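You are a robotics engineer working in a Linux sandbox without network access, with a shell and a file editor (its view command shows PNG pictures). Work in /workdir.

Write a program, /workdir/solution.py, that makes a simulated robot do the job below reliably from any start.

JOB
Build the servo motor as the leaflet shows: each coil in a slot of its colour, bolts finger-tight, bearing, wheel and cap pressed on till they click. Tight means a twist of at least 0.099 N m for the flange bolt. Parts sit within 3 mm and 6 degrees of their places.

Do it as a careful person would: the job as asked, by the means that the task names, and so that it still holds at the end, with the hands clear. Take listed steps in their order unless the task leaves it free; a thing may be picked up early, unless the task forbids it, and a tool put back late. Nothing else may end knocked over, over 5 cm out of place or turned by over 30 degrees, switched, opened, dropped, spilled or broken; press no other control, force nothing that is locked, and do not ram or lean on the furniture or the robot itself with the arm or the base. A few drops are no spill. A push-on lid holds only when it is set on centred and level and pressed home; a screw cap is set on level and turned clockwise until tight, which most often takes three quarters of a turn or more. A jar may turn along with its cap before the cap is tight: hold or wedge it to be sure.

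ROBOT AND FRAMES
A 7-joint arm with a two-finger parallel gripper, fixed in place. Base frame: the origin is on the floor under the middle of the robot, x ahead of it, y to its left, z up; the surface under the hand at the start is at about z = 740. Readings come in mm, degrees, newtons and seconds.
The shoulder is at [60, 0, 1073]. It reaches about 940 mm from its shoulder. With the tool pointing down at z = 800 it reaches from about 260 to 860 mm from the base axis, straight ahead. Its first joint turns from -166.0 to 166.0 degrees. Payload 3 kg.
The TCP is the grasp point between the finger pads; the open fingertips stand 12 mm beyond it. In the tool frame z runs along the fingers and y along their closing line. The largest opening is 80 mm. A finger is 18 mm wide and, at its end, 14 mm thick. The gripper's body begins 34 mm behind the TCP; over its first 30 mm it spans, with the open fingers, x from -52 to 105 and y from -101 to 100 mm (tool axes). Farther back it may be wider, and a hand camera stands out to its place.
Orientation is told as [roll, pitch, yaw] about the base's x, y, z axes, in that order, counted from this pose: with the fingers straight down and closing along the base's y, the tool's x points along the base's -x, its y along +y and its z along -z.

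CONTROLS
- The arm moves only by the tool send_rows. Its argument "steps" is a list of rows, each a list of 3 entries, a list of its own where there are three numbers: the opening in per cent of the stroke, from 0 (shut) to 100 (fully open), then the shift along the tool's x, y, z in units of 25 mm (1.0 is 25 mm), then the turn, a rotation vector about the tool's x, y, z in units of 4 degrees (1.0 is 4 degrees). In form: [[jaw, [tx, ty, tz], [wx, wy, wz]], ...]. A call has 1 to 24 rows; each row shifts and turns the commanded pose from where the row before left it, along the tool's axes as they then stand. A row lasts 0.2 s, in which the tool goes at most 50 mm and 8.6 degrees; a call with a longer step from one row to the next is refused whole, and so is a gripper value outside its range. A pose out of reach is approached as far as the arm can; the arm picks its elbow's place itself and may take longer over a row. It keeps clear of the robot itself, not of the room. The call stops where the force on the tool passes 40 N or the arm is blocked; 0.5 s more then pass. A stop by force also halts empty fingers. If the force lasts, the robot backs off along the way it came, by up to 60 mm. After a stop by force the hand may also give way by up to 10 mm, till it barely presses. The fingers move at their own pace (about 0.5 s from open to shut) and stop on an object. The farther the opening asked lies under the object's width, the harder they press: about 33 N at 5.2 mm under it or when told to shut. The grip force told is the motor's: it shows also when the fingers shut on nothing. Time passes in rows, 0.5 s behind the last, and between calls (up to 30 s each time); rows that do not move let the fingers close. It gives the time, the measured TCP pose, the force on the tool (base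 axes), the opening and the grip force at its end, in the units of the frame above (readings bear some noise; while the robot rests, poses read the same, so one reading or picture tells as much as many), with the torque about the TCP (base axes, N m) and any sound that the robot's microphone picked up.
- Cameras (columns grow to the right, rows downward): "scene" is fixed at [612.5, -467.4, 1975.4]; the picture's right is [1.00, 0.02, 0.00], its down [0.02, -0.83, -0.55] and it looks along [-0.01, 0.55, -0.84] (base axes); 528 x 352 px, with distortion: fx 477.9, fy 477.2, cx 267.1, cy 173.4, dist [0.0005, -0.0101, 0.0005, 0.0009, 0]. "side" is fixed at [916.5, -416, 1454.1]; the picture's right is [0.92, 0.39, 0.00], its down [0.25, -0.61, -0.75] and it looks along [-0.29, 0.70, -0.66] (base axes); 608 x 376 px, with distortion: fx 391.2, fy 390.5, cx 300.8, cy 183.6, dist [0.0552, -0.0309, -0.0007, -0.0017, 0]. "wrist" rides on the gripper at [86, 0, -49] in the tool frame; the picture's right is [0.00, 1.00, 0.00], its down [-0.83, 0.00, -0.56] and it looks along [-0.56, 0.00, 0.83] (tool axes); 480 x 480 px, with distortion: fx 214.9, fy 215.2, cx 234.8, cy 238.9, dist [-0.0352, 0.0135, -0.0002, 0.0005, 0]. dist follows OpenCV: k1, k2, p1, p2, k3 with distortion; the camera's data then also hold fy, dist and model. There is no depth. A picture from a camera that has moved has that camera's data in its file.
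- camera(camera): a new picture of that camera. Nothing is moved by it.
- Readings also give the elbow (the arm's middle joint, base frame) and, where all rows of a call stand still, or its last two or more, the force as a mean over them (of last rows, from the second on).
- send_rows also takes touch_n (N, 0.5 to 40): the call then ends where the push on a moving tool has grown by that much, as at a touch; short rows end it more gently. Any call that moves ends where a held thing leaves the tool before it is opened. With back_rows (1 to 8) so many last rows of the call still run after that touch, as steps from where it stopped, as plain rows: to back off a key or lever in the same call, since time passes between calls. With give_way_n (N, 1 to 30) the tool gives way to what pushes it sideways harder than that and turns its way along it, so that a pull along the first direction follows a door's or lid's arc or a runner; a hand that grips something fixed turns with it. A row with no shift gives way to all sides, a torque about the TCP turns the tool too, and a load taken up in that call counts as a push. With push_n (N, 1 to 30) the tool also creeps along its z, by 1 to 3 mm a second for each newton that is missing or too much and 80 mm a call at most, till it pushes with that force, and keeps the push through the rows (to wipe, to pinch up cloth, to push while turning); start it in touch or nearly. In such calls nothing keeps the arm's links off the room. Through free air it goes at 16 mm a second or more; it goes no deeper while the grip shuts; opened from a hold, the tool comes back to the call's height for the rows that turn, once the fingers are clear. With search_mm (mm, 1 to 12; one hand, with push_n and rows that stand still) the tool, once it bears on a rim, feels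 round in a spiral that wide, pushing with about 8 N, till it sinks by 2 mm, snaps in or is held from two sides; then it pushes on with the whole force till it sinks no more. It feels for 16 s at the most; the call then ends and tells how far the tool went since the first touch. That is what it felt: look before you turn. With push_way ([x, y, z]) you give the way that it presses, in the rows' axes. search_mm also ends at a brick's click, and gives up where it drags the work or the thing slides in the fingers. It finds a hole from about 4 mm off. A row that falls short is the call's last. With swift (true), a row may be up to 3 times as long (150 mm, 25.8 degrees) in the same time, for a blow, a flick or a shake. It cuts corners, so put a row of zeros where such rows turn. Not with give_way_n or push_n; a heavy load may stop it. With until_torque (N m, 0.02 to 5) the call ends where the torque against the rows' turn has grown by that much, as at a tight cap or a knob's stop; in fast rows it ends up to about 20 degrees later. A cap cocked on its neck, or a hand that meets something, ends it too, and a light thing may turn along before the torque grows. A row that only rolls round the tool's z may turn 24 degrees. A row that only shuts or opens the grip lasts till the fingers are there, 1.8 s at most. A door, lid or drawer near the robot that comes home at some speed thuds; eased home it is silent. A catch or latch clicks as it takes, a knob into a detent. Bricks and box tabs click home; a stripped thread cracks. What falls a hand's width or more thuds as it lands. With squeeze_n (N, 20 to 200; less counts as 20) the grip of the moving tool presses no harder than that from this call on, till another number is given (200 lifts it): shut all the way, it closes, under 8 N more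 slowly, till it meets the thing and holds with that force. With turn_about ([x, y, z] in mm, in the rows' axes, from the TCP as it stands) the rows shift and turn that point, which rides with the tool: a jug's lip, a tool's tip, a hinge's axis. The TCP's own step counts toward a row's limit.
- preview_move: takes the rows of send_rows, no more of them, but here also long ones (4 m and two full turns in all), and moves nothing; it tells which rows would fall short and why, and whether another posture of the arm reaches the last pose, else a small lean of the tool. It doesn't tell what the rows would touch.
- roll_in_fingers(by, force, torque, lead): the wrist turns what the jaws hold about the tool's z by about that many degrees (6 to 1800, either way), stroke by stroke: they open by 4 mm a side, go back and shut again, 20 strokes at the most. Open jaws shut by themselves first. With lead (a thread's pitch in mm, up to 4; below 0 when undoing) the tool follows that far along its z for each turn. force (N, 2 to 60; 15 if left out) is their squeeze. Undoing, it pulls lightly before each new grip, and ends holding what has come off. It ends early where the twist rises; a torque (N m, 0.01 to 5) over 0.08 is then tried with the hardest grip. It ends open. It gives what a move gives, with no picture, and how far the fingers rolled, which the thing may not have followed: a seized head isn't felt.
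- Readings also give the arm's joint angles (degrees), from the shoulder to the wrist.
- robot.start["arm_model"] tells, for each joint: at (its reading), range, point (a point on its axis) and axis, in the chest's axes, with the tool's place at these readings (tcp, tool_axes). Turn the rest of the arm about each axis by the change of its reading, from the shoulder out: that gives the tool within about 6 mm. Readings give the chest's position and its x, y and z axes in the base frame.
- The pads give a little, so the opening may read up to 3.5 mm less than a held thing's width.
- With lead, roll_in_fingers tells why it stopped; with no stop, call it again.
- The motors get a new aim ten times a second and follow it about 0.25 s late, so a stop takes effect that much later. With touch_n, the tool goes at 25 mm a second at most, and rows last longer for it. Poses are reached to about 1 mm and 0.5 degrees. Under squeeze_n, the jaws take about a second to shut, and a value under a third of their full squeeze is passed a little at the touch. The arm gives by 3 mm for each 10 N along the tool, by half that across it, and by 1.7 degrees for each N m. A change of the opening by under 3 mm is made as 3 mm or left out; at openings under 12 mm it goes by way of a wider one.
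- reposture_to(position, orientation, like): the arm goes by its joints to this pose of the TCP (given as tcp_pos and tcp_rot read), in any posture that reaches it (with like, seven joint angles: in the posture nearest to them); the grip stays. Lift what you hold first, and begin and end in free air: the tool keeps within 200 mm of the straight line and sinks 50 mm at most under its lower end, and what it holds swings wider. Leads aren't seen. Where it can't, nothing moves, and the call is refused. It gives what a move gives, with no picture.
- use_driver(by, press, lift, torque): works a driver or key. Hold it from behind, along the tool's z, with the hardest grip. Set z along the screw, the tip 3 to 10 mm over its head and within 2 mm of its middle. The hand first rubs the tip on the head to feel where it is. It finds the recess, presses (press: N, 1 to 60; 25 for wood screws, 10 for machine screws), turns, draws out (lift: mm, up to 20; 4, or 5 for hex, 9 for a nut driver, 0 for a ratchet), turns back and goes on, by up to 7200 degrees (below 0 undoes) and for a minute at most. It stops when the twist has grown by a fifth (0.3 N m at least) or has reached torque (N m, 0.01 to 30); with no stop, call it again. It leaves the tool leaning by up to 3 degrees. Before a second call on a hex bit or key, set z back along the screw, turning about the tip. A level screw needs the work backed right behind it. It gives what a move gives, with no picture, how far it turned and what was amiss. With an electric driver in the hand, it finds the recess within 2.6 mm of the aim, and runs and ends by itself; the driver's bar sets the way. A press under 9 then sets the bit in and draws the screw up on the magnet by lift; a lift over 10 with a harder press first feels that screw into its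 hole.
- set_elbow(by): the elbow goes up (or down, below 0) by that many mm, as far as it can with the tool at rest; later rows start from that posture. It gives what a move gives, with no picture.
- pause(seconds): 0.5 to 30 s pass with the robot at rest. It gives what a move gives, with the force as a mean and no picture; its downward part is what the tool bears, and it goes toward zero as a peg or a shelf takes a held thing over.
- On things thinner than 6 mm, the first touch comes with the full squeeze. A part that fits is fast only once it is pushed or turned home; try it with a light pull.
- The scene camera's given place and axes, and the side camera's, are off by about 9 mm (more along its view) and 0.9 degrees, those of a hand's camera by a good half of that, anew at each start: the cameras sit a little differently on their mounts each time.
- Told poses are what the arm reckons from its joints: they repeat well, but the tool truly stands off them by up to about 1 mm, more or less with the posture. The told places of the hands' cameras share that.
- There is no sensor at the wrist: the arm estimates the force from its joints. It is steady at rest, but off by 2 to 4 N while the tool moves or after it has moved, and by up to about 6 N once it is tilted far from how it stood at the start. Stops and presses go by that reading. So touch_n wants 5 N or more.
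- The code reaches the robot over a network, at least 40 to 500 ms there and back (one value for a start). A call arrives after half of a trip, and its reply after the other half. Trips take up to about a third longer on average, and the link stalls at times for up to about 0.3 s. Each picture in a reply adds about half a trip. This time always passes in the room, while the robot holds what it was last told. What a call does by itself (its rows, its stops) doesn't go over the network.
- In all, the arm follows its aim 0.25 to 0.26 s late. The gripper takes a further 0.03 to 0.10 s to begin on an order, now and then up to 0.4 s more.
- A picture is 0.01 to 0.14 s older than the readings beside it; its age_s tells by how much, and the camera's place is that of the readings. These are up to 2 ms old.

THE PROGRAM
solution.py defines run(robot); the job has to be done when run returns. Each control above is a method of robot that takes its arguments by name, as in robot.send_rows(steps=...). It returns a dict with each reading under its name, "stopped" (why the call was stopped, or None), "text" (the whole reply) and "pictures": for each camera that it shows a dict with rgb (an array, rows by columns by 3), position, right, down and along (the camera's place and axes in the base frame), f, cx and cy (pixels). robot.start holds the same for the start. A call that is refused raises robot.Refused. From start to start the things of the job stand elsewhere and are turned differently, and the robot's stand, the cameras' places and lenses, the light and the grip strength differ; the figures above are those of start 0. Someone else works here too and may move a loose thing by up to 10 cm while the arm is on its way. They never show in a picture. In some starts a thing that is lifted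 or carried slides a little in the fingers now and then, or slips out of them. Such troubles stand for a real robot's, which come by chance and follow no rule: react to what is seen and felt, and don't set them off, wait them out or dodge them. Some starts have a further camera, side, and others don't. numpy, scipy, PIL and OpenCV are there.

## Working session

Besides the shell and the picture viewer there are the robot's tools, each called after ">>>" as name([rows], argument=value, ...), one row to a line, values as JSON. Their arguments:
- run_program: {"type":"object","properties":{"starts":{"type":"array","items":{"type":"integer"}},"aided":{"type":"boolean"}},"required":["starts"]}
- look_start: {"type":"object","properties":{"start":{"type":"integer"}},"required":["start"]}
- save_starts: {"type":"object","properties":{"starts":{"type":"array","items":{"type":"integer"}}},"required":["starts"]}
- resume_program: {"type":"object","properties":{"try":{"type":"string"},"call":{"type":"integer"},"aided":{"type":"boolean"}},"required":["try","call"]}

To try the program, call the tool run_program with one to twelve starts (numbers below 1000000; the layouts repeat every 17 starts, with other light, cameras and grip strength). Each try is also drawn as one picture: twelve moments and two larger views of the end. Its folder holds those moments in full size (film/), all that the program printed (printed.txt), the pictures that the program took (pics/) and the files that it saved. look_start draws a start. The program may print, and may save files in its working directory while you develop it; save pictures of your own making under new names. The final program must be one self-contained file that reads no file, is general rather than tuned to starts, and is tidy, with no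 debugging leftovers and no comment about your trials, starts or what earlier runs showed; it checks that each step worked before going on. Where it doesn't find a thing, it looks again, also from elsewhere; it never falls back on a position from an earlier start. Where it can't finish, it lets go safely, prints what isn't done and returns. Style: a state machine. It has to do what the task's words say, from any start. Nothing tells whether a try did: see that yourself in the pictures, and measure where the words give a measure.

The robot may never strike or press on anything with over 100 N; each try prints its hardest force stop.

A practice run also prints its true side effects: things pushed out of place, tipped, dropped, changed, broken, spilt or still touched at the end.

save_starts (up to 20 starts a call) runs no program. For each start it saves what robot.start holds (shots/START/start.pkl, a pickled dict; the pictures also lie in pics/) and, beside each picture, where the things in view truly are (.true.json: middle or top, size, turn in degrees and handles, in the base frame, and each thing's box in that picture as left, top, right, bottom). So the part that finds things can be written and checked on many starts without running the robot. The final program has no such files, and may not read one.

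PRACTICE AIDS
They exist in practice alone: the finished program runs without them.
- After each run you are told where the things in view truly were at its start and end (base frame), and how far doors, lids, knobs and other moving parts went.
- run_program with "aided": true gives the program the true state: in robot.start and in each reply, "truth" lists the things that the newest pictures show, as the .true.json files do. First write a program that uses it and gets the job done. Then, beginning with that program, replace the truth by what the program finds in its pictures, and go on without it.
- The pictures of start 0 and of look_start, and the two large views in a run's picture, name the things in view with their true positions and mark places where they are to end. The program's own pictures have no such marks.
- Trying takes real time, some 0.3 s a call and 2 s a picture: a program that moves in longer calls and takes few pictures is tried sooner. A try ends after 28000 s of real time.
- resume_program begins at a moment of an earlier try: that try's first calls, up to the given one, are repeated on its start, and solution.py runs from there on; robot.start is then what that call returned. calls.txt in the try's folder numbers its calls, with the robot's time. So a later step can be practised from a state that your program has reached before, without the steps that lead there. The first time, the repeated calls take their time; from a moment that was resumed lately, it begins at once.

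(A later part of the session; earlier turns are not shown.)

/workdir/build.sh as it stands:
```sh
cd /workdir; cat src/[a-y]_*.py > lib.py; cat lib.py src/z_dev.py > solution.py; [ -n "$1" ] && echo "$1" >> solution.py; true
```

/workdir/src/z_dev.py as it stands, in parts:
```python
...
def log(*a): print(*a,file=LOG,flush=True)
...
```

```bash
cd /workdir; ls runs | tail -3; cut -c1-220 runs/016_start74/log.txt | head -120
```

```text
014_start76
014_start84
016_start74
CHOOSE [1] real152 cpu2
INSPECT [2] red coil [628.5  88.2 750.1] yaw-79.3 tilt90.0 s0.66 real152 cpu2
   #1 t216 send3  [628.6  95.  832.7] F [ 0.2  0.9 -0.2] w 79.5 
   pic 10 true [630.0, 87.0, 750.0] yaw180.0 tilt90
   #3 t221 send19  [634.6  84.7 833.8] F [ 1.1 -1.5  0.1] w 79.5 
   pic 11 true [630.0, 87.0, 750.0] yaw180.0 tilt90
   confirm red coil [ 1.2 -0.8 -0.1] tilt90 0.58
PREPARE [3] red coil [629.7  87.4 750. ] yaw64.9 tilt90.0 s0.58 real160 cpu3
   plan home=False w61 grip22.0 pick3.4/30 open77 place3.6/43 [625.5 -14.9 757.9]
APPROACH [4] red coil [629.7  87.4 750. ] yaw64.9 tilt90.0 s0.58 real162 cpu4
   #5 t228 send21  [631.4  49.7 821.6] F [ 0.4 -2.3  0.3] w 79.5 
   pic 12 true [630.0, 87.0, 750.0] yaw180.0 tilt90
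   confirm red coil [-0.1 -0.2 -0. ] tilt90 0.62
GRASP [5] red coil [629.6  87.2 750. ] yaw60.2 tilt90.1 s0.62 real168 cpu5
   #7 t229 send1  [631.4  49.8 821.6] F [ 0.4 -2.1  0.2] w 79.5 
   #8 t234 send12 {'touch_n': 8.0} [630.5  87.3 757.3] F [ 1.2 -3.   0.4] w 79.5 
   #9 t235 send1  [630.4  87.2 757.2] F [ 1.4 -3.3  0.2] w 60.5 
   #10 t237 send5  [630.7  87.4 817.4] F [ 1.7 -1.  -2.2] w 60.5 
   pic 13 true [630.0, 87.0, 810.0] yaw94.0 tilt90
   inhand [ 0.9 -0.3  0.4] [-0.3  4.3 -0.2] s0.67 [629.5  86.8 809.4] tilt89.9
CARRY [6] red coil [629.5  86.8 809.4] yaw-91.7 tilt89.9 s0.62 real176 cpu5
   #12 t240 send14  [598.6  -1.  795.2] F [ 1.3  1.1 -1.5] w 60.5 
   pic 14 true [597.0, -7.0, 792.0] yaw-103.0 tilt91
   inhand [ 0.9 -0.2 -0.2] [0.2 1.7 0.1] s0.74 [595.7  -8.7 793.6] tilt90.2
   goal [625.5 -14.9 757.9] sight [0. 0. 0.]
INSERT [7] red coil [595.7  -8.7 793.6] yaw-103.1 tilt90.2 s0.62 real182 cpu6
   #14 t242 send3  [598.6  -0.4 777.6] F [ 1.2  1.7 -0.2] w 60.5 
   #15 t243 send2  [598.7  -0.4 772.1] F [1.6 1.5 0.3] w 60.5 
   #16 t245 send7 {'touch_n': 7.0} [599.4  -0.2 761.6] F [1.4 1.9 3.3] w 60.5 stopped in row 5: the force on the tool changed by as much as was asked; the commanded pose now lies on the row's line, as far along as the to
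RELEASE [8] red coil [596.5  -7.9 759.8] yaw-103.2 tilt89.9 s0.62 real186 cpu6
   #17 t246 send1  [599.4  -0.2 761.6] F [1.1 1.3 2.1] w 67.5 
   #18 t247 send4  [602.5  14.2 781.5] F [-0.1  2.1  0.7] w 67.5 
   #19 t248 send3  [609.4  43.6 821.3] F [0.5 0.9 1.5] w 67.5 
CHOOSE [9] red coil [596.5  -7.9 759.8] yaw-103.2 tilt89.9 s0.62 real188 cpu6
INSPECT [10] red coil [596.5  -7.9 759.8] yaw-103.2 tilt89.9 s0.62 real188 cpu6
   #20 t251 send8  [599.4  -2.2 843.4] F [ 1.   0.5 -0.1] w 79.5 
   pic 15 true [599.0, 4.0, 751.0] yaw-104.0 tilt90
   #22 t256 send19  [599.8 -15.8 843.6] F [ 0.9 -1.1 -1.8] w 79.5 
   #23 t257 repo  [599.8 -15.6 843.6] F [-0.6 -0.4 -1. ] w 79.5 
   pic 16 true [599.0, 4.0, 751.0] yaw-104.0 tilt90
   confirm red coil [ 2.7 12.5 -8.7] tilt90 0.64
PREPARE [11] red coil [599.2   4.6 751.1] yaw-104.1 tilt90.0 s0.64 real196 cpu6
   plan home=False w21 grip10.0 pick9.5/31 open40 place4.7/61 [595.8  -7.9 740. ]
APPROACH [12] red coil [599.2   4.6 751.1] yaw-104.1 tilt90.0 s0.64 real197 cpu8
   #25 t263 send13  [551.3  32.  828.5] F [ 2.  -1.9 -0.2] w 49.6 
   #26 t266 repo  [551.7  32.8 828.2] F [ 1.5 -0.8 -0.9] w 49.6 
   #27 t267 repo  [551.2  32.5 828.5] F [-1.3 -1.3 -0.6] w 49.6 
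   #28 t268 repo  [551.5  32.4 828.3] F [-1.1  0.1 -0.9] w 49.6 
   #29 t271 repo  [551.6  32.3 828.7] F [0.3 0.2 0.3] w 49.6 
   pic 17 true [599.0, 4.0, 751.0] yaw-104.0 tilt90
   confirm red coil [-0.  -0.1  0. ] tilt90 0.64
GRASP [13] red coil [599.2   4.6 751.2] yaw-104.0 tilt90.0 s0.64 real207 cpu8
   #31 t273 send1  [551.5  32.3 828.6] F [ 0.8 -0.4 -0.2] w 40.6 
   #32 t277 send12 {'touch_n': 8.0} [583.6  13.1 763.3] F [-0.2 -0.9  0.9] w 40.6 
   #33 t278 send1  [583.4  12.3 764.5] F [-1.2 -3.1  3.4] w 20.7 
   #34 t279 send5  [583.1  12.5 824.4] F [ 0.8 -1.  -0.5] w 0.0 stopped in row 5: the held thing left the tool; the commanded pose is now the measured one
  TROUBLE ['    ~~~~~~~~~~~~~~~^^', '  File "solution.py", line 1573, in watch_load']
RECOVER [14] red coil [599.2   5.9 810.7] yaw-103.9 tilt90.0 s0.64 real214 cpu8
   #35 t280 send1  [583.2  12.5 824.2] F [ 0.9 -0.8 -0.4] w 30.0 
   #36 t282 send4  [582.6  12.8 864.3] F [ 1.4 -0.1 -0.8] w 30.0 
LOSE [15] red coil [553.7  20.3 763.3] yaw-103.9 tilt90.0 s0.64 real215 cpu8
SEARCH [16] real215 cpu8
   #37 t284 send10  [535.2  51.5 924.4] F [-1.1 -1.1 -1.8] w 79.8 
   #38 t286 repo  [535.4  51.4 924.4] F [ 1.4 -1.1 -0.2] w 79.8 
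   pic 18 
   #40 t291 send19  [535.4 -10.8 923.5] F [-0.2  0.4 -0.5] w 79.8 
   pic 19 
   #42 t295 send15  [634.5 -26.6 900.8] F [-0.6 -1.4 -1. ] w 79.8 
   pic 20 
   #44 t298 send10  [ 553.7 -114.9  864.7] F [ 1.3  0.6 -1. ] w 79.8 
   pic 21 
   rear housing[687. 297. 766.]t0s0.57 cap[405. 138. 757.]t0s0.52 busbar ring[413. 361. 747.]t0s0.79 rotor[517. 179. 811.]t0s0.52 red coil[101. 838. 770.]t0s0.54 yellow coil[185. 736. 751.]t90s0.56 yellow coil[-11. 783. 
CHOOSE [17] real237 cpu14
INSPECT [18] red coil [592.4 -10.6 751.2] yaw-83.8 tilt90.0 s0.60 real237 cpu14
   #46 t305 send6  [602.8 -29.5 833.1] F [ 1.2 -1.3 -0.1] w 79.8 
   pic 22 true [593.0, -11.0, 751.0] yaw-84.0 tilt90
   #48 t308 send10  [581.5 -30.7 833.1] F [ 1.1 -0.5 -0.2] w 79.8 
   pic 23 true [593.0, -11.0, 751.0] yaw-84.0 tilt90
   confirm red coil [ 0.2  0.2 -0. ] tilt90 0.63
PREPARE [19] red coil [592.6 -10.5 751.1] yaw-83.5 tilt90.0 s0.63 real248 cpu15
   plan home=False w21 grip8.0 pick12.5/29 open43 place4.7/61 [595.8  -7.9 740. ]
APPROACH [20] red coil [592.6 -10.5 751.1] yaw-83.5 tilt90.0 s0.63 real249 cpu16
   #50 t313 send11  [538.2 -10.6 825. ] F [ 1.6 -2.1  0.7] w 49.8 
   #51 t314 repo  [538.5 -10.6 825. ] F [ 2.2 -2.4 -0.5] w 49.8 
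   #52 t315 repo  [538.1 -10.3 824.8] F [ 0.4 -2.3  0.2] w 49.8 
   pic 24 true [593.0, -11.0, 751.0] yaw-84.0 tilt90
   confirm red coil [-0.   0.1 -0.2] tilt90 0.61
GRASP [21] red coil [592.6 -10.3 751. ] yaw-83.6 tilt90.0 s0.61 real257 cpu17
   #54 t317 send1  [538.  -10.6 824.8] F [ 0.3 -2.2  0.5] w 43.7 
   #55 t322 send12 {'touch_n': 8.0} [574.9  -8.7 759.6] F [ 1.3 -1.8  0. ] w 43.7 
   #56 t323 send1  [576.  -10.1 764.1] F [-2.  -3.8 10.2] w 20.4 
   #57 t325 send5  [575.2  -9.5 819.3] F [-0.1 -1.6 -3.8] w 20.4 
   pic 25 true [593.0, -8.0, 810.0] yaw-84.0 tilt90
   inhand [-6.2  1.6 -1.6] [-0.9 -1.1 -3. ] s0.73 [596.  -6. 810.] tilt90.8
CARRY [22] red coil [596.  -6. 810.] yaw-80.8 tilt90.8 s0.61 real268 cpu17
   #59 t331 send24  [546.6  46.3 826. ] F [ 1.2 -3.7 -3.1] w 20.4 
   pic 26 true [546.0, 56.0, 808.0] yaw180.0 tilt3
   inhand [ 1.3  0.2 -0.8] [-0.4  0.3 -0.3] s0.75 [547.5  55.9 806.5] tilt0.6
   goal [547.8  56.1 740. ] sight [0. 0. 0.]
INSERT [23] red coil [547.5  55.9 806.5] yaw179.9 tilt0.6 s0.61 real279 cpu17
   #61 t332 send3  [547.   46.7 808. ] F [ 2.1 -2.1 -2. ] w 20.4 
   #62 t333 send2  [547.   46.8 802. ] F [ 2.6 -3.2 -2.3] w 20.4 
   #63 t335 send7 {'touch_n': 7.0} [547.8  45.6 789.2] F [ 1.3 -2.6 -0.9] w 20.4 stopped in row 6: the force on the tool changed by as much as was asked; the commanded pose now lies on the row's line, as far along as the
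RELEASE [24] red coil [548.5  55.  769.7] yaw179.9 tilt0.1 s0.61 real285 cpu17
   #64 t336 send1  [547.2  47.  789.3] F [ 1.3 -2.6 -2.1] w 27.4 
   #65 t337 send4  [547.4  24.7 801. ] F [ 0.3 -3.3 -1.2] w 27.4 
   #66 t339 send3  [547.9 -19.3 824.6] F [ 0.8 -1.5 -1.6] w 56.3 
CHOOSE [25] red coil [548.5  55.  769.7] yaw179.9 tilt0.1 s0.61 real288 cpu17
INSPECT [26] red coil [548.5  55.  769.7] yaw179.9 tilt0.1 s0.61 real288 cpu17
   #67 t342 send14  [553.3  52.5 854.2] F [ 0.5 -0.7  1.4] w 80.1 
   pic 27 true [543.0, 55.0, 771.0] yaw-176.0 tilt0
   confirm red coil [-5.2  0.4  0.8] tilt0 0.66
PREPARE [27] red coil [543.3  55.5 770.5] yaw-177.4 tilt0.1 s0.66 real293 cpu18
   plan home=True w21 grip0.0 pick0.6/0 open37 place2.3/0 [314.7 497.5 792. ]
APPROACH [28] red coil [543.3  55.5 770.5] yaw-177.4 tilt0.1 s0.66 real293 cpu18
   #69 t347 send19  [543.6  55.6 872.8] F [-0.9 -1.5 -0.3] w 50.1 
   #70 t349 repo  [543.9  55.6 873. ] F [ 0.9 -1.4 -0.5] w 50.1 
   pic 28 true [543.0, 55.0, 771.0] yaw-176.0 tilt0
   confirm red coil [ 0.  -0.1 -0. ] tilt0 0.65
GRASP [29] red coil [543.4  55.4 770.4] yaw-176.9 tilt0.0 s0.65 real299 cpu18
```

```bash
cd /workdir; cut -c1-200 runs/016_start74/log.txt | tail -32; cat od.py | head -60
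```

```text
APPROACH [28] red coil [543.3  55.5 770.5] yaw-177.4 tilt0.1 s0.66 real293 cpu18
   #69 t347 send19  [543.6  55.6 872.8] F [-0.9 -1.5 -0.3] w 50.1 
   #70 t349 repo  [543.9  55.6 873. ] F [ 0.9 -1.4 -0.5] w 50.1 
   pic 28 true [543.0, 55.0, 771.0] yaw-176.0 tilt0
   confirm red coil [ 0.  -0.1 -0. ] tilt0 0.65
GRASP [29] red coil [543.4  55.4 770.4] yaw-176.9 tilt0.0 s0.65 real299 cpu18
   #72 t350 send1  [543.9  55.5 872.8] F [ 0.8 -1.3 -0.5] w 37.0 
   #73 t354 send12 {'touch_n': 8.0} [543.   56.1 797.6] F [ 1.7 -0.4 -0.2] w 37.0 
   #74 t355 send1  [543.   56.1 797.7] F [ 1.7 -0.5 -0.3] w 20.2 
   #75 t357 send5  [542.7  56.  857.8] F [-1.5 -0.9 -1.5] w 20.2 
   pic 29 true [543.0, 55.0, 831.0] yaw-177.0 tilt0
   inhand [-0.8  0.2  0.5] [ 0.   1.3 -1.1] s0.58 [542.5  56.1 830.1] tilt1.3
CARRY [30] red coil [542.5  56.1 830.1] yaw-175.9 tilt1.3 s0.65 real306 cpu18
   #77 t363 send24  [379.9 419.6 983.6] F [ 0.9 -0.6 -1.8] w 20.2 
   #78 t365 send4  [352.7 445.  936.4] F [ 1.1  0.7 -1.1] w 20.2 
   #79 t366 repo  [352.7 445.1 936. ] F [ 1.1 -0.7 -1.4] w 20.2 
   pic 30 true [353.0, 445.0, 909.0] yaw-26.0 tilt1
   inhand [ 0.2  0.1 -0.1] [-0.1  0.2  0. ] s0.63 [352.6 444.6 908.3] tilt0.2
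   goal [352.2 444.  792. ] sight [0.3 0.4 0. ]
INSERT [31] red coil [352.6 444.6 908.3] yaw-24.9 tilt0.2 s0.65 real321 cpu19
   #81 t368 send3  [353.  445.1 920.3] F [ 0.8  0.  -0.8] w 20.2 
   #82 t369 send2  [352.5 444.9 914.5] F [ 0.9 -0.8 -2.2] w 20.2 
   #83 t373 send11 {'touch_n': 7.0} [352.3 444.3 850.4] F [ 1.9 -1.5  0.5] w 20.2 stopped in row 11: the force on the tool changed by as much as was asked; the commanded pose now lies on the row's lin
RELEASE [32] red coil [352.3 443.8 822.7] yaw-24.7 tilt0.2 s0.65 real328 cpu19
   #84 t374 send1  [352.3 444.3 850.5] F [ 2.  -1.   1.4] w 27.4 
   #85 t375 send4  [352.7 444.4 875.7] F [ 1.5 -0.8 -0.7] w 27.4 
   #86 t377 send3  [353.3 444.8 925.7] F [ 0.3 -0.3  1.4] w 56.3 
CHECK [33] red coil [352.3 443.8 822.7] yaw-24.7 tilt0.2 s0.65 real331 cpu19
   pic 31 true [352.0, 444.0, 823.0] yaw-25.0 tilt0
   checked (array([353. , 444.1, 822.5]), 1.0) tilt0.0 yaw-25.0 s0.43
ACCEPT [34] red coil [352.2 444.  822.5] yaw-25.0 tilt0.0 s0.43 real332 cpu19
END t 376.6 mem 477 cpu 18.937873647
"offline helpers for the real modules"
import sys,time,pickle,json,os; sys.path.insert(0,'/workdir')
from lib import *
from dev import sheet
np.set_printoptions(suppress=True,linewidth=200,precision=2)
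def survey(s,run='009'):
    L=pickle.load(open(f'/workdir/runs/{run}_start{s}/log.pkl','rb'))
    V=[View(p,p['tool'],p['w']) for p in L['views']]
    for v,p in zip(V,L['views']): v.tag=p['tag'];v.mount(CAMERA_MOUNT)
    f=f'/workdir/runs/{run}_start{s}/cal.pkl'
    if not os.path.exists(f): pickle.dump(calibrate(V),open(f,'wb'))
    M,P=pickle.load(open(f,'rb'))
    for v in V: v.mount(M)
    T={}
    for p in L['views']:
        for t in p['truth'] or []: T[(t['name'],tuple(np.round(np.array(t['centre'])/3)))]=t
    return V,M,P,list(T.values()),L['start']
def ortho(V,c,z,half,st,yaw=0,g=10):
    a,b=np.meshgrid(np.arange(-half,half,st),np.arange(half,-half,-st))
    P=np.array([c[0],c[1],TABLE+z])+a[...,None]*heading(yaw)+b[...,None]*heading(yaw+90);S=0;W=1e-9
    for v in V:
        u,d=v.project(P);w=sample(v.clear,u)*(d>20)*(np.maximum(v.eye[2]-P[...,2],0)/length(v.eye-P)**2)**4;w=w*1e10
        S=S+w[...,None]*cv2.remap(v.rgb,u.astype(np.float32),None,cv2.INTER_CUBIC);W=W+w
    from meas import grid as gr
    return gr((S/W[...,None]).astype(np.uint8)[:,:,::-1].copy(),half,st,g)
def draw(v,things,c=None,rad=50,size=400,others=()):
    if c is None: s=size/480;M=np.array([[s,0,0],[0,s,0.]])
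    else:
        u,d=v.project(np.array(c,float));s=size/2/(215*rad/length(c-v.eye));M=np.array([[s,0,size/2-s*u[0]],[0,s,size/2-s*u[1]]])
    im=cv2.warpAffine(np.ascontiguousarray((v.rgb*(.6+.4*v.clear[...,None])).astype(np.uint8)[:,:,::-1]),M,(size,size),flags=cv2.INTER_CUBIC)
    for t in things:
        p,_,o=t.model.contours(carry(inverse(t.pose),v.eye[None])[0]);ok=v.sees(carry(t.pose,p+.3*o),[t,*others])
        for u in v.project(carry(t.pose,p[ok]))[0]@M[:,:2].T+M[:,2]:
            if abs(u).max()<2000: cv2.circle(im,(int(u[0]*16),int(u[1]*16)),12 if c is not None else 2,(255,0,255),-1,cv2.LINE_AA,4)
    return np.ascontiguousarray(im[::-1,::-1])
NAMES={'red coil':'red coil','yellow coil':'yellow coil','blue coil':'blue coil','rotor':'servo rotor','busbar ring':'busbar ring','rear housing':'rear housing','bearing':'sealed bearing','bolt':'flange bolt'}
def terr(t,T):
    c=[x for x in T if x['name']==NAMES.get(t.model.name)]
    if not c: return None,None
    x=min(c,key=lambda x:length(t.middle-x['centre']));return t.middle-x['centre'],x
import lib
MODELS={m.name:m for m in [HOUSING,LEAFLET,TRAY,RACK,POST,STAND,REAR,CAP,RING,ROTOR,BEARING,WHEEL,BOLT,*COILS.values()]}
def world(s): return [Thing(MODELS[n],p,score=c) for n,p,c in pickle.load(open(f'/tmp/w{s}.pkl','rb'))]
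def oldviews(run='003_start0',f='ba.pkl'):
    V=[]
    for p in pickle.load(open(f'/workdir/runs/{run}/{f}','rb')):
        v=View(p,p['R'] is not None and pose(p['R'],p['tcp']),p.get('w',80));cam=v.camera;v.mount(inverse(v.tool)@cam);v.tag=p['tag'];V.append(v)
    return V
def lying(m,c,az,tilt=95):
    R=turn(Z,az+180)@turn(Y,180-tilt);return shift(np.array(c,float))@R@shift(-m.middle)
class Run:
    def __init__(s,name):
        s.D=pickle.load(open(f'/workdir/runs/{name}/log.pkl','rb'));s.S=s.D['states'];s.P=s.D['pics'];s.start=s.D['start']
    def view(s,i,mount=None):
        p=dict(s.P[i]);p['rgb']=cv2.imdecode(p['rgb'],1);v=View(p,p['tool'],p['w']);v.mount(s.S[-1]['mount'] if mount is None else mount);v.i=i;return v
    def views(s,*states,mount=None): return [s.view(i,mount) for i,p in enumerate(s.P) if p['state'] in states]
    def bench(s,k):
        B=Bench(np.array([60,0,TABLE]))
        for n in ('fixed','loose','fitted'): setattr(B,n,[Thing(MODELS[m],p,score=c) for m,p,c in s.S[k][n]])
        return B
```

View /workdir/runs/016_start74/film.png

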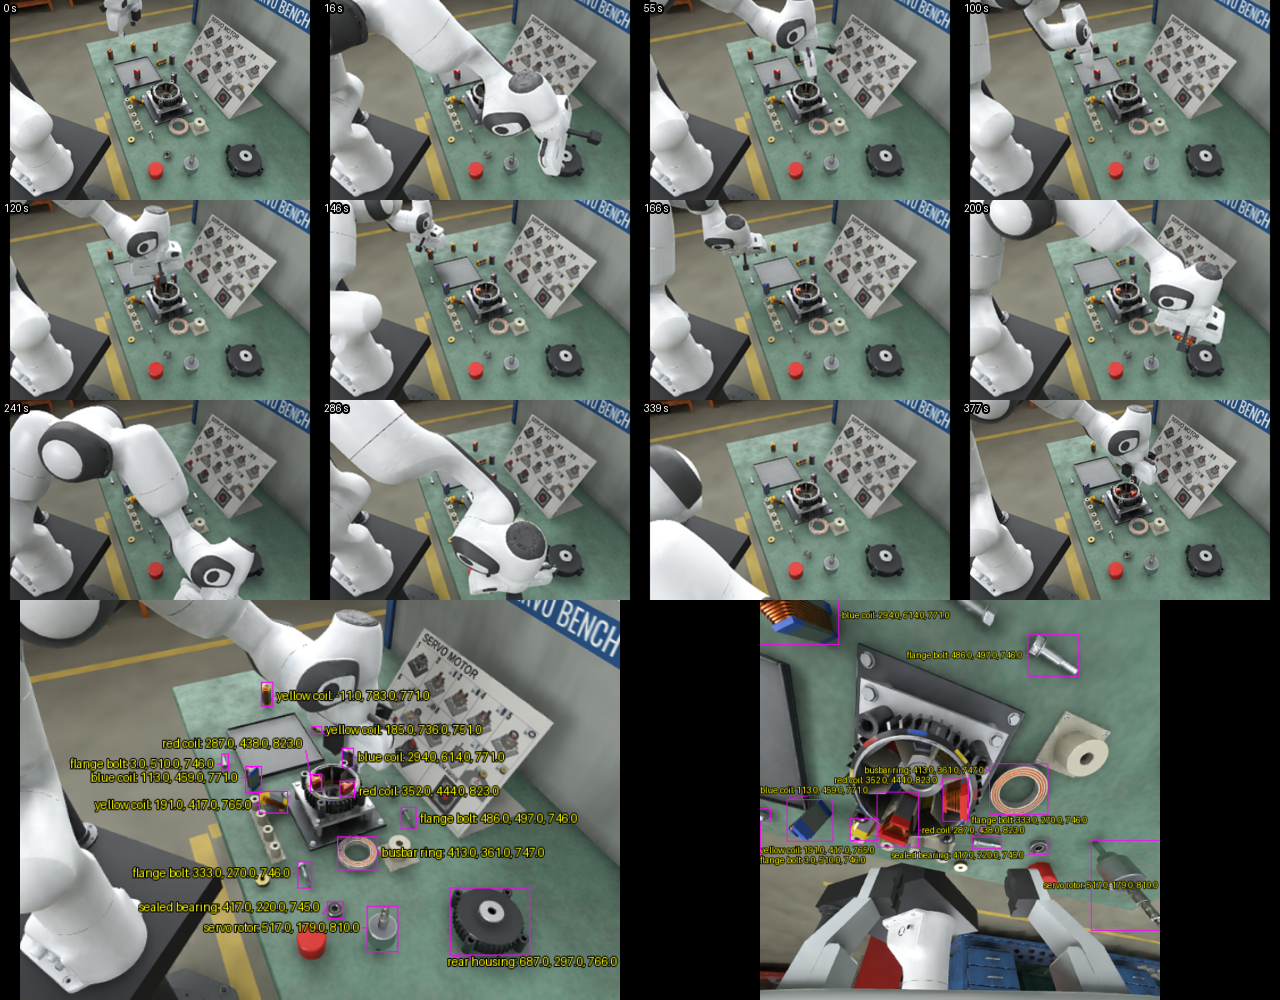

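```bash
cd /workdir; sh build.sh "def DEV(J): skip(J)"; timeout 550 python3 fake.py 7 2>&1 | tail -5; tail -3 /tmp/fk/log.txt | cut -c1-200; grep -c TROUBLE /tmp/fk/log.txt
```

```text
The motor is built.
FINISH [207] real52 cpu65
   #485 t695 send3  [ 458.7  460.2 1025. ] F [0 0 0] w 58.0 
END t 694.500000000013 mem 466 cpu 65.481131179
0
```

>>> run_program(starts=[85,86,87,88,91,94,95,101], aided=true)

```text
start 85: the program ran to its end; ended at 2231 s after 785 calls; force stops 1, the hardest at 40 N; side effects: none; picture: runs/017_start85/film.png
truly, at the start (base frame, mm): red coil middle [539.0, 412.0, 771.0], turned 109.0 degrees; yellow coil middle [359.0, 252.0, 771.0], turned -91.0 degrees; blue coil middle [252.0, 391.0, 771.0], turned 40.0 degrees; red coil middle [353.0, 674.0, 771.0], turned 42.0 degrees; yellow coil middle [536.0, 447.0, 772.0], turned -45.0 degrees; blue coil middle [392.0, 505.0, 774.0], turned 51.0 degrees; red coil middle [223.0, 598.0, 771.0], turned 149.0 degrees; yellow coil middle [527.0, 227.0, 771.0], turned 136.0 degrees; blue coil middle [489.0, 594.0, 771.0], turned -49.0 degrees; servo rotor middle [873.0, 292.0, 810.0], turned -6.0 degrees; busbar ring middle [714.0, 410.0, 747.0], turned 64.0 degrees; rear housing middle [946.0, 93.0, 766.0], turned 6.0 degrees; sealed bearing middle [777.0, 123.0, 745.0], turned -57.0 degrees; flange bolt middle [177.0, 467.0, 746.0], turned -150.0 degrees; flange bolt middle [613.0, 160.0, 746.0], turned -30.0 degrees; flange bolt middle [450.0, 319.0, 746.0], turned 20.0 degrees
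truly, at the end (base frame, mm): red coil middle [570.0, 297.0, 823.0], turned -145.0 degrees; yellow coil middle [592.0, 282.0, 823.0], turned -105.0 degrees; blue coil middle [622.0, 349.0, 823.0], turned 55.0 degrees; red coil middle [634.0, 303.0, 823.0], turned -25.0 degrees; yellow coil middle [544.0, 448.0, 750.0], turned -44.0 degrees; blue coil middle [617.0, 284.0, 823.0], turned -65.0 degrees; red coil middle [598.0, 356.0, 823.0], turned 95.0 degrees; yellow coil middle [575.0, 345.0, 823.0], turned 135.0 degrees; blue coil middle [564.0, 322.0, 823.0], turned 174.0 degrees; servo rotor middle [601.0, 319.0, 826.0], turned -4.0 degrees; busbar ring middle [602.0, 317.0, 855.0], turned -31.0 degrees; rear housing middle [601.0, 319.0, 858.0], turned -45.0 degrees; sealed bearing middle [601.0, 319.0, 871.0], turned -45.0 degrees; flange bolt middle [601.0, 252.0, 851.0], turned -104.0 degrees; flange bolt middle [667.0, 318.0, 851.0], turned -155.0 degrees; flange bolt middle [601.0, 384.0, 851.0], turned 101.0 degrees
The motor is built.

start 86: the program ran to its end; ended at 1697 s after 585 calls; force stops 0; side effects: none; picture: runs/017_start86/film.png
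truly, at the start (base frame, mm): red coil middle [528.0, 610.0, 771.0], turned 80.0 degrees; yellow coil middle [273.0, 355.0, 771.0], turned 123.0 degrees; blue coil middle [304.0, 450.0, 774.0], turned 113.0 degrees; red coil middle [404.0, 655.0, 771.0], turned 60.0 degrees; yellow coil middle [310.0, 321.0, 771.0], turned 110.0 degrees; blue coil middle [151.0, 472.0, 771.0], turned 28.0 degrees; red coil middle [351.0, 781.0, 771.0], turned 118.0 degrees; yellow coil middle [544.0, 553.0, 771.0], turned 117.0 degrees; blue coil middle [155.0, 681.0, 771.0], turned -53.0 degrees; servo rotor middle [771.0, 376.0, 810.0], turned -88.0 degrees; busbar ring middle [762.0, 170.0, 747.0], turned -89.0 degrees; rear housing middle [879.0, 299.0, 766.0], turned 34.0 degrees; sealed bearing middle [626.0, 250.0, 745.0], turned -70.0 degrees; flange bolt middle [548.0, 96.0, 746.0], turned -132.0 degrees; flange bolt middle [614.0, 536.0, 746.0], turned 137.0 degrees; flange bolt middle [649.0, 364.0, 746.0], turned -32.0 degrees
truly, at the end (base frame, mm): red coil middle [499.0, 368.0, 823.0], turned -145.0 degrees; yellow coil middle [567.0, 399.0, 823.0], turned 15.0 degrees; blue coil middle [552.0, 420.0, 823.0], turned 55.0 degrees; red coil middle [527.0, 426.0, 823.0], turned 96.0 degrees; yellow coil middle [504.0, 416.0, 823.0], turned 135.0 degrees; blue coil middle [546.0, 355.0, 823.0], turned -65.0 degrees; red coil middle [564.0, 373.0, 823.0], turned -25.0 degrees; yellow coil middle [520.0, 353.0, 823.0], turned -105.0 degrees; servo rotor middle [530.0, 389.0, 826.0], turned -68.0 degrees; busbar ring middle [531.0, 389.0, 855.0], turned -59.0 degrees; rear housing middle [530.0, 389.0, 858.0], turned 45.0 degrees; sealed bearing middle [530.0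, 389.0, 871.0], turned -62.0 degrees; flange bolt middle [530.0, 323.0, 851.0], turned -78.0 degrees; flange bolt middle [464.0, 389.0, 851.0], turned -44.0 degrees; flange bolt middle [596.0, 389.0, 851.0], turned 130.0 degrees; flange bolt middle [530.0, 455.0, 851.0], turned -8.0 degrees
The motor is built.

start 87: the program ran to its end; ended at 1811 s after 591 calls; force stops 0; side effects: none; picture: runs/017_start87/film.png
truly, at the start (base frame, mm): red coil middle [504.0, 600.0, 771.0], turned 173.0 degrees; yellow coil middle [267.0, 306.0, 771.0], turned 122.0 degrees; blue coil middle [129.0, 650.0, 771.0], turned -26.0 degrees; red coil middle [183.0, 483.0, 774.0], turned 156.0 degrees; yellow coil middle [351.0, 631.0, 751.0], turned -58.0 degrees; blue coil middle [387.0, 249.0, 774.0], turned 42.0 degrees; red coil middle [448.0, 543.0, 771.0], turned -82.0 degrees; yellow coil middle [116.0, 427.0, 771.0], turned 63.0 degrees; blue coil middle [519.0, 520.0, 771.0], turned 30.0 degrees; servo rotor middle [598.0, 366.0, 810.0], turned -36.0 degrees; busbar ring middle [512.0, 238.0, 747.0], turned -128.0 degrees; rear housing middle [848.0, 165.0, 766.0], turned 54.0 degrees; sealed bearing middle [704.0, 356.0, 745.0], turned -133.0 degrees; flange bolt middle [445.0, 125.0, 746.0], turned -167.0 degrees; flange bolt middle [412.0, 189.0, 746.0], turned 122.0 degrees; flange bolt middle [223.0, 363.0, 746.0], turned -109.0 degrees
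truly, at the end (base frame, mm): red coil middle [494.0, 373.0, 823.0], turned -26.0 degrees; yellow coil middle [433.0, 416.0, 823.0], turned 135.0 degrees; blue coil middle [476.0, 355.0, 823.0], turned -64.0 degrees; red coil middle [456.0, 426.0, 823.0], turned 95.0 degrees; yellow coil middle [450.0, 353.0, 823.0], turned -105.0 degrees; blue coil middle [481.0, 420.0, 823.0], turned 55.0 degrees; red coil middle [429.0, 367.0, 823.0], turned -146.0 degrees; yellow coil middle [495.0, 398.0, 823.0], turned 15.0 degrees; blue coil middle [423.0, 392.0, 823.0], turned 175.0 degrees; servo rotor middle [459.0, 389.0, 826.0], turned -36.0 degrees; busbar ring middle [459.0, 388.0, 855.0], turned -108.0 degrees; rear housing middle [459.0, 389.0, 858.0], turned 135.0 degrees; sealed bearing middle [459.0, 389.0, 871.0], turned -114.0 degrees; flange bolt middle [526.0, 389.0, 851.0], turned -76.0 degrees; flange bolt middle [394.0, 389.0, 851.0], turned -58.0 degrees; flange bolt middle [460.0, 323.0, 851.0], turned -78.0 degrees
The motor is built.

start 88: the program ran to its end; ended at 1760 s after 611 calls; force stops 0; side effects: none; picture: runs/017_start88/film.png
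truly, at the start (base frame, mm): red coil middle [510.0, 562.0, 771.0], turned -93.0 degrees; yellow coil middle [215.0, 667.0, 774.0], turned 121.0 degrees; blue coil middle [83.0, 488.0, 771.0], turned -74.0 degrees; red coil middle [316.0, 716.0, 771.0], turned 72.0 degrees; yellow coil middle [95.0, 589.0, 774.0], turned -27.0 degrees; blue coil middle [271.0, 502.0, 771.0], turned -20.0 degrees; red coil middle [460.0, 619.0, 771.0], turned -131.0 degrees; yellow coil middle [-62.0, 647.0, 771.0], turned -44.0 degrees; blue coil middle [17.0, 569.0, 771.0], turned -158.0 degrees; servo rotor middle [667.0, 413.0, 810.0], turned -106.0 degrees; busbar ring middle [576.0, 228.0, 747.0], turned -19.0 degrees; rear housing middle [801.0, 243.0, 766.0], turned -26.0 degrees; sealed bearing middle [371.0, 191.0, 745.0], turned 82.0 degrees; flange bolt middle [313.0, 339.0, 749.0], turned 100.0 degrees; flange bolt middle [319.0, 232.0, 746.0], turned -135.0 degrees; flange bolt middle [368.0, 631.0, 746.0], turned -15.0 degrees
truly, at the end (base frame, mm): red coil middle [423.0, 444.0, 823.0], turned -25.0 degrees; yellow coil middle [362.0, 486.0, 823.0], turned 135.0 degrees; blue coil middle [404.0, 426.0, 823.0], turned -65.0 degrees; red coil middle [386.0, 497.0, 823.0], turned 95.0 degrees; yellow coil middle [425.0, 469.0, 823.0], turned 16.0 degrees; blue coil middle [410.0, 490.0, 823.0], turned 56.0 degrees; red coil middle [358.0, 439.0, 823.0], turned -145.0 degrees; yellow coil middle [379.0, 424.0, 823.0], turned -105.0 degrees; blue coil middle [352.0, 463.0, 823.0], turned 174.0 degrees; servo rotor middle [389.0, 460.0, 826.0], turned -80.0 degrees; rear housing middle [389.0, 460.0, 858.0], turned 45.0 degrees; sealed bearing middle [389.0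, 460.0, 871.0], turned 97.0 degrees; flange bolt middle [455.0, 460.0, 851.0], turned -82.0 degrees; flange bolt middle [389.0, 394.0, 851.0], turned -79.0 degrees; flange bolt middle [323.0, 460.0, 851.0], turned 126.0 degrees; flange bolt middle [389.0, 526.0, 851.0], turned 104.0 degrees
The motor is built.

start 91: the program ran to its end; ended at 2329 s after 863 calls; force stops 2, the hardest at 40 N; side effects: none; picture: runs/017_start91/film.png
truly, at the start (base frame, mm): red coil middle [120.0, 571.0, 774.0], turned -105.0 degrees; yellow coil middle [190.0, 417.0, 765.0], turned -154.0 degrees; blue coil middle [113.0, 459.0, 771.0], turned -13.0 degrees; red coil middle [-97.0, 673.0, 771.0], turned -177.0 degrees; yellow coil middle [-11.0, 783.0, 771.0], turned -172.0 degrees; blue coil middle [236.0, 758.0, 771.0], turned 169.0 degrees; red coil middle [100.0, 838.0, 771.0], turned 1.0 degrees; yellow coil middle [185.0, 736.0, 751.0], turned 145.0 degrees; blue coil middle [294.0, 614.0, 771.0], turned 82.0 degrees; servo rotor middle [517.0, 179.0, 810.0], turned 170.0 degrees; busbar ring middle [413.0, 361.0, 747.0], turned 12.0 degrees; rear housing middle [687.0, 297.0, 766.0], turned -66.0 degrees; sealed bearing middle [417.0, 220.0, 745.0], turned -41.0 degrees; flange bolt middle [333.0, 270.0, 746.0], turned -119.0 degrees; flange bolt middle [3.0, 510.0, 746.0], turned -162.0 degrees; flange bolt middle [486.0, 497.0, 746.0], turned -121.0 degrees
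truly, at the end (base frame, mm): red coil middle [315.0, 497.0, 823.0], turned 95.0 degrees; yellow coil middle [292.0, 486.0, 823.0], turned 135.0 degrees; blue coil middle [334.0, 426.0, 823.0], turned -64.0 degrees; red coil middle [351.0, 444.0, 823.0], turned -25.0 degrees; yellow coil middle [354.0, 470.0, 823.0], turned 16.0 degrees; blue coil middle [281.0, 463.0, 823.0], turned 174.0 degrees; red coil middle [287.0, 438.0, 823.0], turned -146.0 degrees; yellow coil middle [308.0, 424.0, 823.0], turned -106.0 degrees; blue coil middle [339.0, 490.0, 823.0], turned 55.0 degrees; servo rotor middle [318.0, 459.0, 826.0], turned 5.0 degrees; busbar ring middle [319.0, 460.0, 855.0], turned 94.0 degrees; rear housing middle [318.0, 460.0, 858.0], turned -45.0 degrees; sealed bearing middle [318.0, 459.0, 871.0], turned 6.0 degrees; flange bolt middle [384.0, 460.0, 851.0], turned -78.0 degrees; flange bolt middle [252.0, 460.0, 851.0], turned 162.0 degrees; flange bolt middle [318.0, 526.0, 851.0], turned -149.0 degrees
The motor is built.

start 94: the program ran to its end; ended at 1546 s after 554 calls; force stops 1, the hardest at 40 N; side effects: none; picture: runs/017_start94/film.png
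truly, at the start (base frame, mm): red coil middle [446.0, 605.0, 771.0], turned 70.0 degrees; yellow coil middle [67.0, 658.0, 771.0], turned -37.0 degrees; blue coil middle [76.0, 584.0, 771.0], turned 22.0 degrees; red coil middle [544.0, 559.0, 771.0], turned 77.0 degrees; yellow coil middle [332.0, 629.0, 774.0], turned 26.0 degrees; blue coil middle [261.0, 513.0, 774.0], turned -42.0 degrees; red coil middle [286.0, 792.0, 771.0], turned 83.0 degrees; yellow coil middle [252.0, 710.0, 774.0], turned -62.0 degrees; blue coil middle [117.0, 529.0, 771.0], turned -61.0 degrees; servo rotor middle [572.0, 109.0, 810.0], turned -142.0 degrees; busbar ring middle [505.0, 317.0, 747.0], turned 85.0 degrees; rear housing middle [749.0, 246.0, 766.0], turned -54.0 degrees; sealed bearing middle [669.0, 130.0, 745.0], turned 26.0 degrees; flange bolt middle [328.0, 298.0, 746.0], turned -170.0 degrees; flange bolt middle [513.0, 647.0, 746.0], turned 75.0 degrees; flange bolt middle [345.0, 408.0, 746.0], turned -73.0 degrees
truly, at the end (base frame, mm): red coil middle [457.0, 497.0, 823.0], turned 95.0 degrees; yellow coil middle [450.0, 424.0, 823.0], turned -106.0 degrees; blue coil middle [481.0, 490.0, 823.0], turned 55.0 degrees; red coil middle [494.0, 444.0, 823.0], turned -25.0 degrees; yellow coil middle [496.0, 469.0, 823.0], turned 15.0 degrees; blue coil middle [422.0, 463.0, 823.0], turned 174.0 degrees; red coil middle [428.0, 438.0, 823.0], turned -145.0 degrees; yellow coil middle [433.0, 486.0, 823.0], turned 135.0 degrees; blue coil middle [476.0, 426.0, 823.0], turned -65.0 degrees; servo rotor middle [459.0, 460.0, 826.0], turned -105.0 degrees; busbar ring middle [460.0, 460.0, 855.0], turned 98.0 degrees; rear housing middle [459.0, 460.0,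 858.0], turned -45.0 degrees; sealed bearing middle [459.0, 460.0, 871.0], turned 67.0 degrees; flange bolt middle [394.0, 460.0, 851.0], turned 122.0 degrees; flange bolt middle [523.0, 670.0, 746.0], turned 55.0 degrees; flange bolt middle [526.0, 460.0, 851.0], turned -82.0 degrees
The motor is built.

start 95: the program ran to its end; ended at 1821 s after 643 calls; force stops 0; side effects: none; picture: runs/017_start95/film.png
truly, at the start (base frame, mm): red coil middle [40.0, 513.0, 771.0], turned -98.0 degrees; yellow coil middle [328.0, 406.0, 771.0], turned -160.0 degrees; blue coil middle [138.0, 437.0, 771.0], turned 13.0 degrees; red coil middle [68.0, 653.0, 771.0], turned 178.0 degrees; yellow coil middle [413.0, 511.0, 771.0], turned -139.0 degrees; blue coil middle [235.0, 338.0, 771.0], turned -5.0 degrees; red coil middle [446.0, 613.0, 771.0], turned -13.0 degrees; yellow coil middle [235.0, 625.0, 774.0], turned -2.0 degrees; blue coil middle [262.0, 559.0, 774.0], turned -66.0 degrees; servo rotor middle [507.0, 568.0, 810.0], turned 55.0 degrees; busbar ring middle [564.0, 238.0, 747.0], turned 167.0 degrees; rear housing middle [800.0, 317.0, 766.0], turned -123.0 degrees; sealed bearing middle [424.0, 91.0, 745.0], turned 115.0 degrees; flange bolt middle [383.0, 195.0, 746.0], turned -115.0 degrees; flange bolt middle [356.0, 316.0, 746.0], turned -3.0 degrees; flange bolt middle [564.0, 440.0, 746.0], turned 76.0 degrees
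truly, at the end (base frame, mm): red coil middle [429.0, 368.0, 823.0], turned -146.0 degrees; yellow coil middle [433.0, 415.0, 823.0], turned 134.0 degrees; blue coil middle [481.0, 419.0, 823.0], turned 56.0 degrees; red coil middle [456.0, 426.0, 823.0], turned 94.0 degrees; yellow coil middle [450.0, 353.0, 823.0], turned -105.0 degrees; blue coil middle [475.0, 355.0, 823.0], turned -65.0 degrees; red coil middle [494.0, 373.0, 823.0], turned -25.0 degrees; yellow coil middle [496.0, 398.0, 823.0], turned 17.0 degrees; blue coil middle [422.0, 392.0, 823.0], turned 175.0 degrees; servo rotor middle [460.0, 389.0, 826.0], turned 47.0 degrees; busbar ring middle [460.0, 389.0, 855.0], turned -165.0 degrees; rear housing middle [460.0, 389.0, 858.0], turned -135.0 degrees; sealed bearing middle [460.0, 389.0, 871.0], turned 151.0 degrees; flange bolt middle [394.0, 389.0, 851.0], turned -107.0 degrees; flange bolt middle [460.0, 323.0, 851.0], turned -68.0 degrees; flange bolt middle [460.0, 455.0, 851.0], turned -79.0 degrees
The motor is built.

start 101: the program ran to its end; ended at 2158 s after 702 calls; force stops 0; side effects: none; picture: runs/017_start101/film.png
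truly, at the start (base frame, mm): red coil middle [431.0, 587.0, 771.0], turned -51.0 degrees; yellow coil middle [258.0, 503.0, 771.0], turned 99.0 degrees; blue coil middle [332.0, 558.0, 771.0], turned 141.0 degrees; red coil middle [137.0, 408.0, 771.0], turned -93.0 degrees; yellow coil middle [359.0, 662.0, 771.0], turned -92.0 degrees; blue coil middle [167.0, 804.0, 751.0], turned -173.0 degrees; red coil middle [180.0, 361.0, 751.0], turned -68.0 degrees; yellow coil middle [327.0, 347.0, 771.0], turned 19.0 degrees; blue coil middle [39.0, 715.0, 771.0], turned 0.0 degrees; servo rotor middle [599.0, 421.0, 810.0], turned -49.0 degrees; busbar ring middle [450.0, 334.0, 747.0], turned -108.0 degrees; rear housing middle [789.0, 277.0, 766.0], turned -157.0 degrees; sealed bearing middle [379.0, 236.0, 745.0], turned 14.0 degrees; flange bolt middle [302.0, 234.0, 746.0], turned -74.0 degrees; flange bolt middle [92.0, 463.0, 746.0], turned 93.0 degrees; flange bolt middle [508.0, 429.0, 746.0], turned -82.0 degrees
truly, at the end (base frame, mm): red coil middle [358.0, 438.0, 823.0], turned -145.0 degrees; yellow coil middle [363.0, 486.0, 823.0], turned 134.0 degrees; blue coil middle [351.0, 463.0, 823.0], turned 175.0 degrees; red coil middle [423.0, 444.0, 823.0], turned -24.0 degrees; yellow coil middle [379.0, 424.0, 823.0], turned -104.0 degrees; blue coil middle [410.0, 490.0, 823.0], turned 54.0 degrees; red coil middle [386.0, 497.0, 823.0], turned 94.0 degrees; yellow coil middle [425.0, 470.0, 823.0], turned 15.0 degrees; blue coil middle [405.0, 426.0, 823.0], turned -65.0 degrees; servo rotor middle [389.0, 460.0, 826.0], turned -34.0 degrees; busbar ring middle [388.0, 459.0, 855.0], turned -104.0 degrees; rear housing middle [389.0, 460.0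, 858.0], turned -135.0 degrees; sealed bearing middle [389.0, 460.0, 871.0], turned 36.0 degrees; flange bolt middle [455.0, 460.0, 851.0], turned -64.0 degrees; flange bolt middle [323.0, 460.0, 851.0], turned 168.0 degrees; flange bolt middle [389.0, 394.0, 851.0], turned 32.0 degrees
The motor is built.
```

```bash
cd /workdir
cat > sm.sh <<'EOF'
# summary of runs: sh sm.sh 017
cd /workdir/runs; for d in $1_*; do f=$d/log.txt; echo "$d snap=$(grep -c 'heard: snap' $f) twist=$(grep ' roll ' $f | grep -c 'stopped[^|]*twist') roll=$(grep -c ' roll ' $f) skip=$(grep -c '^SKIP' $f) trouble=$(grep -c TROUBLE $f) left=$(grep -c 'left the tool' $f) thud=$(grep -c 'thud' $f) search=$(grep -c '^SEARCH' $f) rake=$(grep -c '^RAKE' $f) putback=$(grep -c '^PUT_BACK' $f) push=$(grep -c '^PUSH_HOME' $f) states=$(grep -c '^[A-Z_]* \[' $f) $(tail -1 $f | cut -c1-50)"; done
EOF
sh sm.sh 017; cat lv.sh
```

```text
017_start101 snap=3 twist=4 roll=12 skip=0 trouble=1 left=1 thud=0 search=6 rake=2 putback=0 push=0 states=279 END t 2158.1 mem 682 cpu 345.608617549
017_start85 snap=3 twist=4 roll=12 skip=1 trouble=9 left=9 thud=0 search=10 rake=1 putback=0 push=0 states=298 END t 2231.2 mem 677 cpu 404.937477423
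017_start86 snap=3 twist=4 roll=12 skip=0 trouble=1 left=1 thud=0 search=4 rake=0 putback=0 push=0 states=233 END t 1696.8 mem 797 cpu 272.959411404
017_start87 snap=3 twist=4 roll=11 skip=0 trouble=0 left=0 thud=0 search=0 rake=0 putback=0 push=0 states=242 END t 1810.5 mem 672 cpu 245.089612058
017_start88 snap=3 twist=4 roll=12 skip=0 trouble=1 left=1 thud=0 search=2 rake=0 putback=1 push=0 states=253 END t 1759.8 mem 718 cpu 252.671965262
017_start91 snap=3 twist=4 roll=10 skip=0 trouble=6 left=6 thud=1 search=10 rake=1 putback=0 push=0 states=337 END t 2329.2 mem 769 cpu 475.496692841
017_start94 snap=3 twist=3 roll=8 skip=1 trouble=0 left=0 thud=0 search=1 rake=0 putback=0 push=0 states=247 END t 1546.3 mem 667 cpu 312.296584657
017_start95 snap=3 twist=4 roll=11 skip=0 trouble=2 left=2 thud=0 search=4 rake=1 putback=0 push=0 states=255 END t 1821.1 mem 734 cpu 284.144013994
# lv.sh run from to : condensed log between state numbers
awk -v a=$2 -v b=$3 '/^[A-Z_]+ \[[0-9]+\]/{match($0,/\[[0-9]+\]/);k=substr($0,RSTART+1,RLENGTH-2)+0} k>=a&&k<=b' runs/$1/log.txt | sed 's/ real[0-9]* cpu[0-9]*//; s/  */ /g; s/\[ /[/g; s/ \]/]/g' | grep -v "${4:-^ #\|^CHOOSE\|^RELEASE\|^ACCEPT\|^INSERT\|^CARRY\|^APPROACH\|^GRASP\|^ goal}" | cut -c1-${5:-170}
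```

```bash
cd /workdir; grep -n "^SKIP" runs/017_start85/log.txt runs/017_start94/log.txt; grep -n "yellow" runs/017_start85/log.txt | grep "^[0-9]*:PREPARE" | cut -c1-120; echo; grep -n "bolt" runs/017_start94/log.txt | grep "^[0-9]*:PREPARE" | cut -c1-120
```

```text
runs/017_start85/log.txt:569:SKIP
runs/017_start94/log.txt:838:SKIP
186:PREPARE [42] yellow coil [358.1 253.  770.5] yaw-90.8 tilt0.1 s0.70 real540 cpu155
223:PREPARE [52] yellow coil [527.  228.4 770.5] yaw137.6 tilt0.1 s0.65 real582 cpu157
262:PREPARE [62] yellow coil [526.3 455.9 770.8] yaw-45.3 tilt0.1 s0.48 real633 cpu160
299:PREPARE [70] yellow coil [544.8 449.5 750.6] yaw159.6 tilt90.0 s0.66 real727 cpu175
341:PREPARE [78] yellow coil [544.  449.2 750.4] yaw22.8 tilt90.0 s0.60 real858 cpu191
377:PREPARE [86] yellow coil [543.6 449.1 750.5] yaw170.0 tilt90.0 s0.67 real941 cpu205
416:PREPARE [94] yellow coil [544.  449.5 750.3] yaw178.1 tilt90.0 s0.66 real1029 cpu223
455:PREPARE [102] yellow coil [543.7 449.  750.5] yaw176.6 tilt90.0 s0.66 real1117 cpu243
494:PREPARE [110] yellow coil [542.9 448.7 750.4] yaw179.6 tilt90.0 s0.67 real1193 cpu262
533:PREPARE [118] yellow coil [544.2 449.8 750.4] yaw178.0 tilt90.0 s0.66 real1273 cpu281

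542:PREPARE [138] bolt [328.3 297.7 746.2] yaw-98.9 tilt85.4 s0.34 real1412 cpu178
583:PREPARE [148] bolt [345.2 408.9 746.2] yaw-0.7 tilt85.4 s0.37 real1485 cpu189
626:PREPARE [158] bolt [414.4 574.5 746.2] yaw-117.4 tilt85.4 s0.44 real1552 cpu201
675:PREPARE [168] bolt [512.6 646.8 746.3] yaw147.1 tilt85.5 s0.36 real1632 cpu210
710:PREPARE [175] bolt [522.4 669.2 746.2] yaw164.0 tilt85.4 s0.32 real1691 cpu224
719:PREPARE [178] bolt [522.5 669.4 746.2] yaw164.2 tilt85.4 s0.33 real1708 cpu229
728:PREPARE [181] bolt [522.5 669.3 746.2] yaw164.4 tilt85.4 s0.33 real1724 cpu235
737:PREPARE [184] bolt [522.6 669.3 746.2] yaw164.9 tilt85.4 s0.33 real1740 cpu240
746:PREPARE [187] bolt [522.6 669.4 746.2] yaw164.6 tilt85.4 s0.34 real1758 cpu245
755:PREPARE [190] bolt [522.5 669.5 746.2] yaw164.5 tilt85.5 s0.36 real1775 cpu250
764:PREPARE [193] bolt [522.6 669.4 746.2] yaw165.2 tilt85.4 s0.32 real1792 cpu256
773:PREPARE [196] bolt [522.4 669.6 746.2] yaw164.2 tilt85.4 s0.35 real1810 cpu262
782:PREPARE [199] bolt [522.5 669.3 746.2] yaw164.6 tilt85.4 s0.31 real1825 cpu267
791:PREPARE [202] bolt [522.8 669.6 746.2] yaw164.5 tilt85.4 s0.34 real1841 cpu273
800:PREPARE [205] bolt [523.  669.7 746.2] yaw165.0 tilt85.4 s0.32 real1858 cpu278
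809:PREPARE [208] bolt [522.6 669.4 746.2] yaw165.4 tilt85.4 s0.35 real1876 cpu284
818:PREPARE [211] bolt [522.5 669.2 746.2] yaw165.2 tilt85.4 s0.32 real1893 cpu290
827:PREPARE [214] bolt [522.6 669.3 746.2] yaw164.2 tilt85.4 s0.31 real1913 cpu297
836:PREPARE [217] bolt [522.5 669.  746.2] yaw165.4 tilt85.4 s0.33 real1930 cpu302
```

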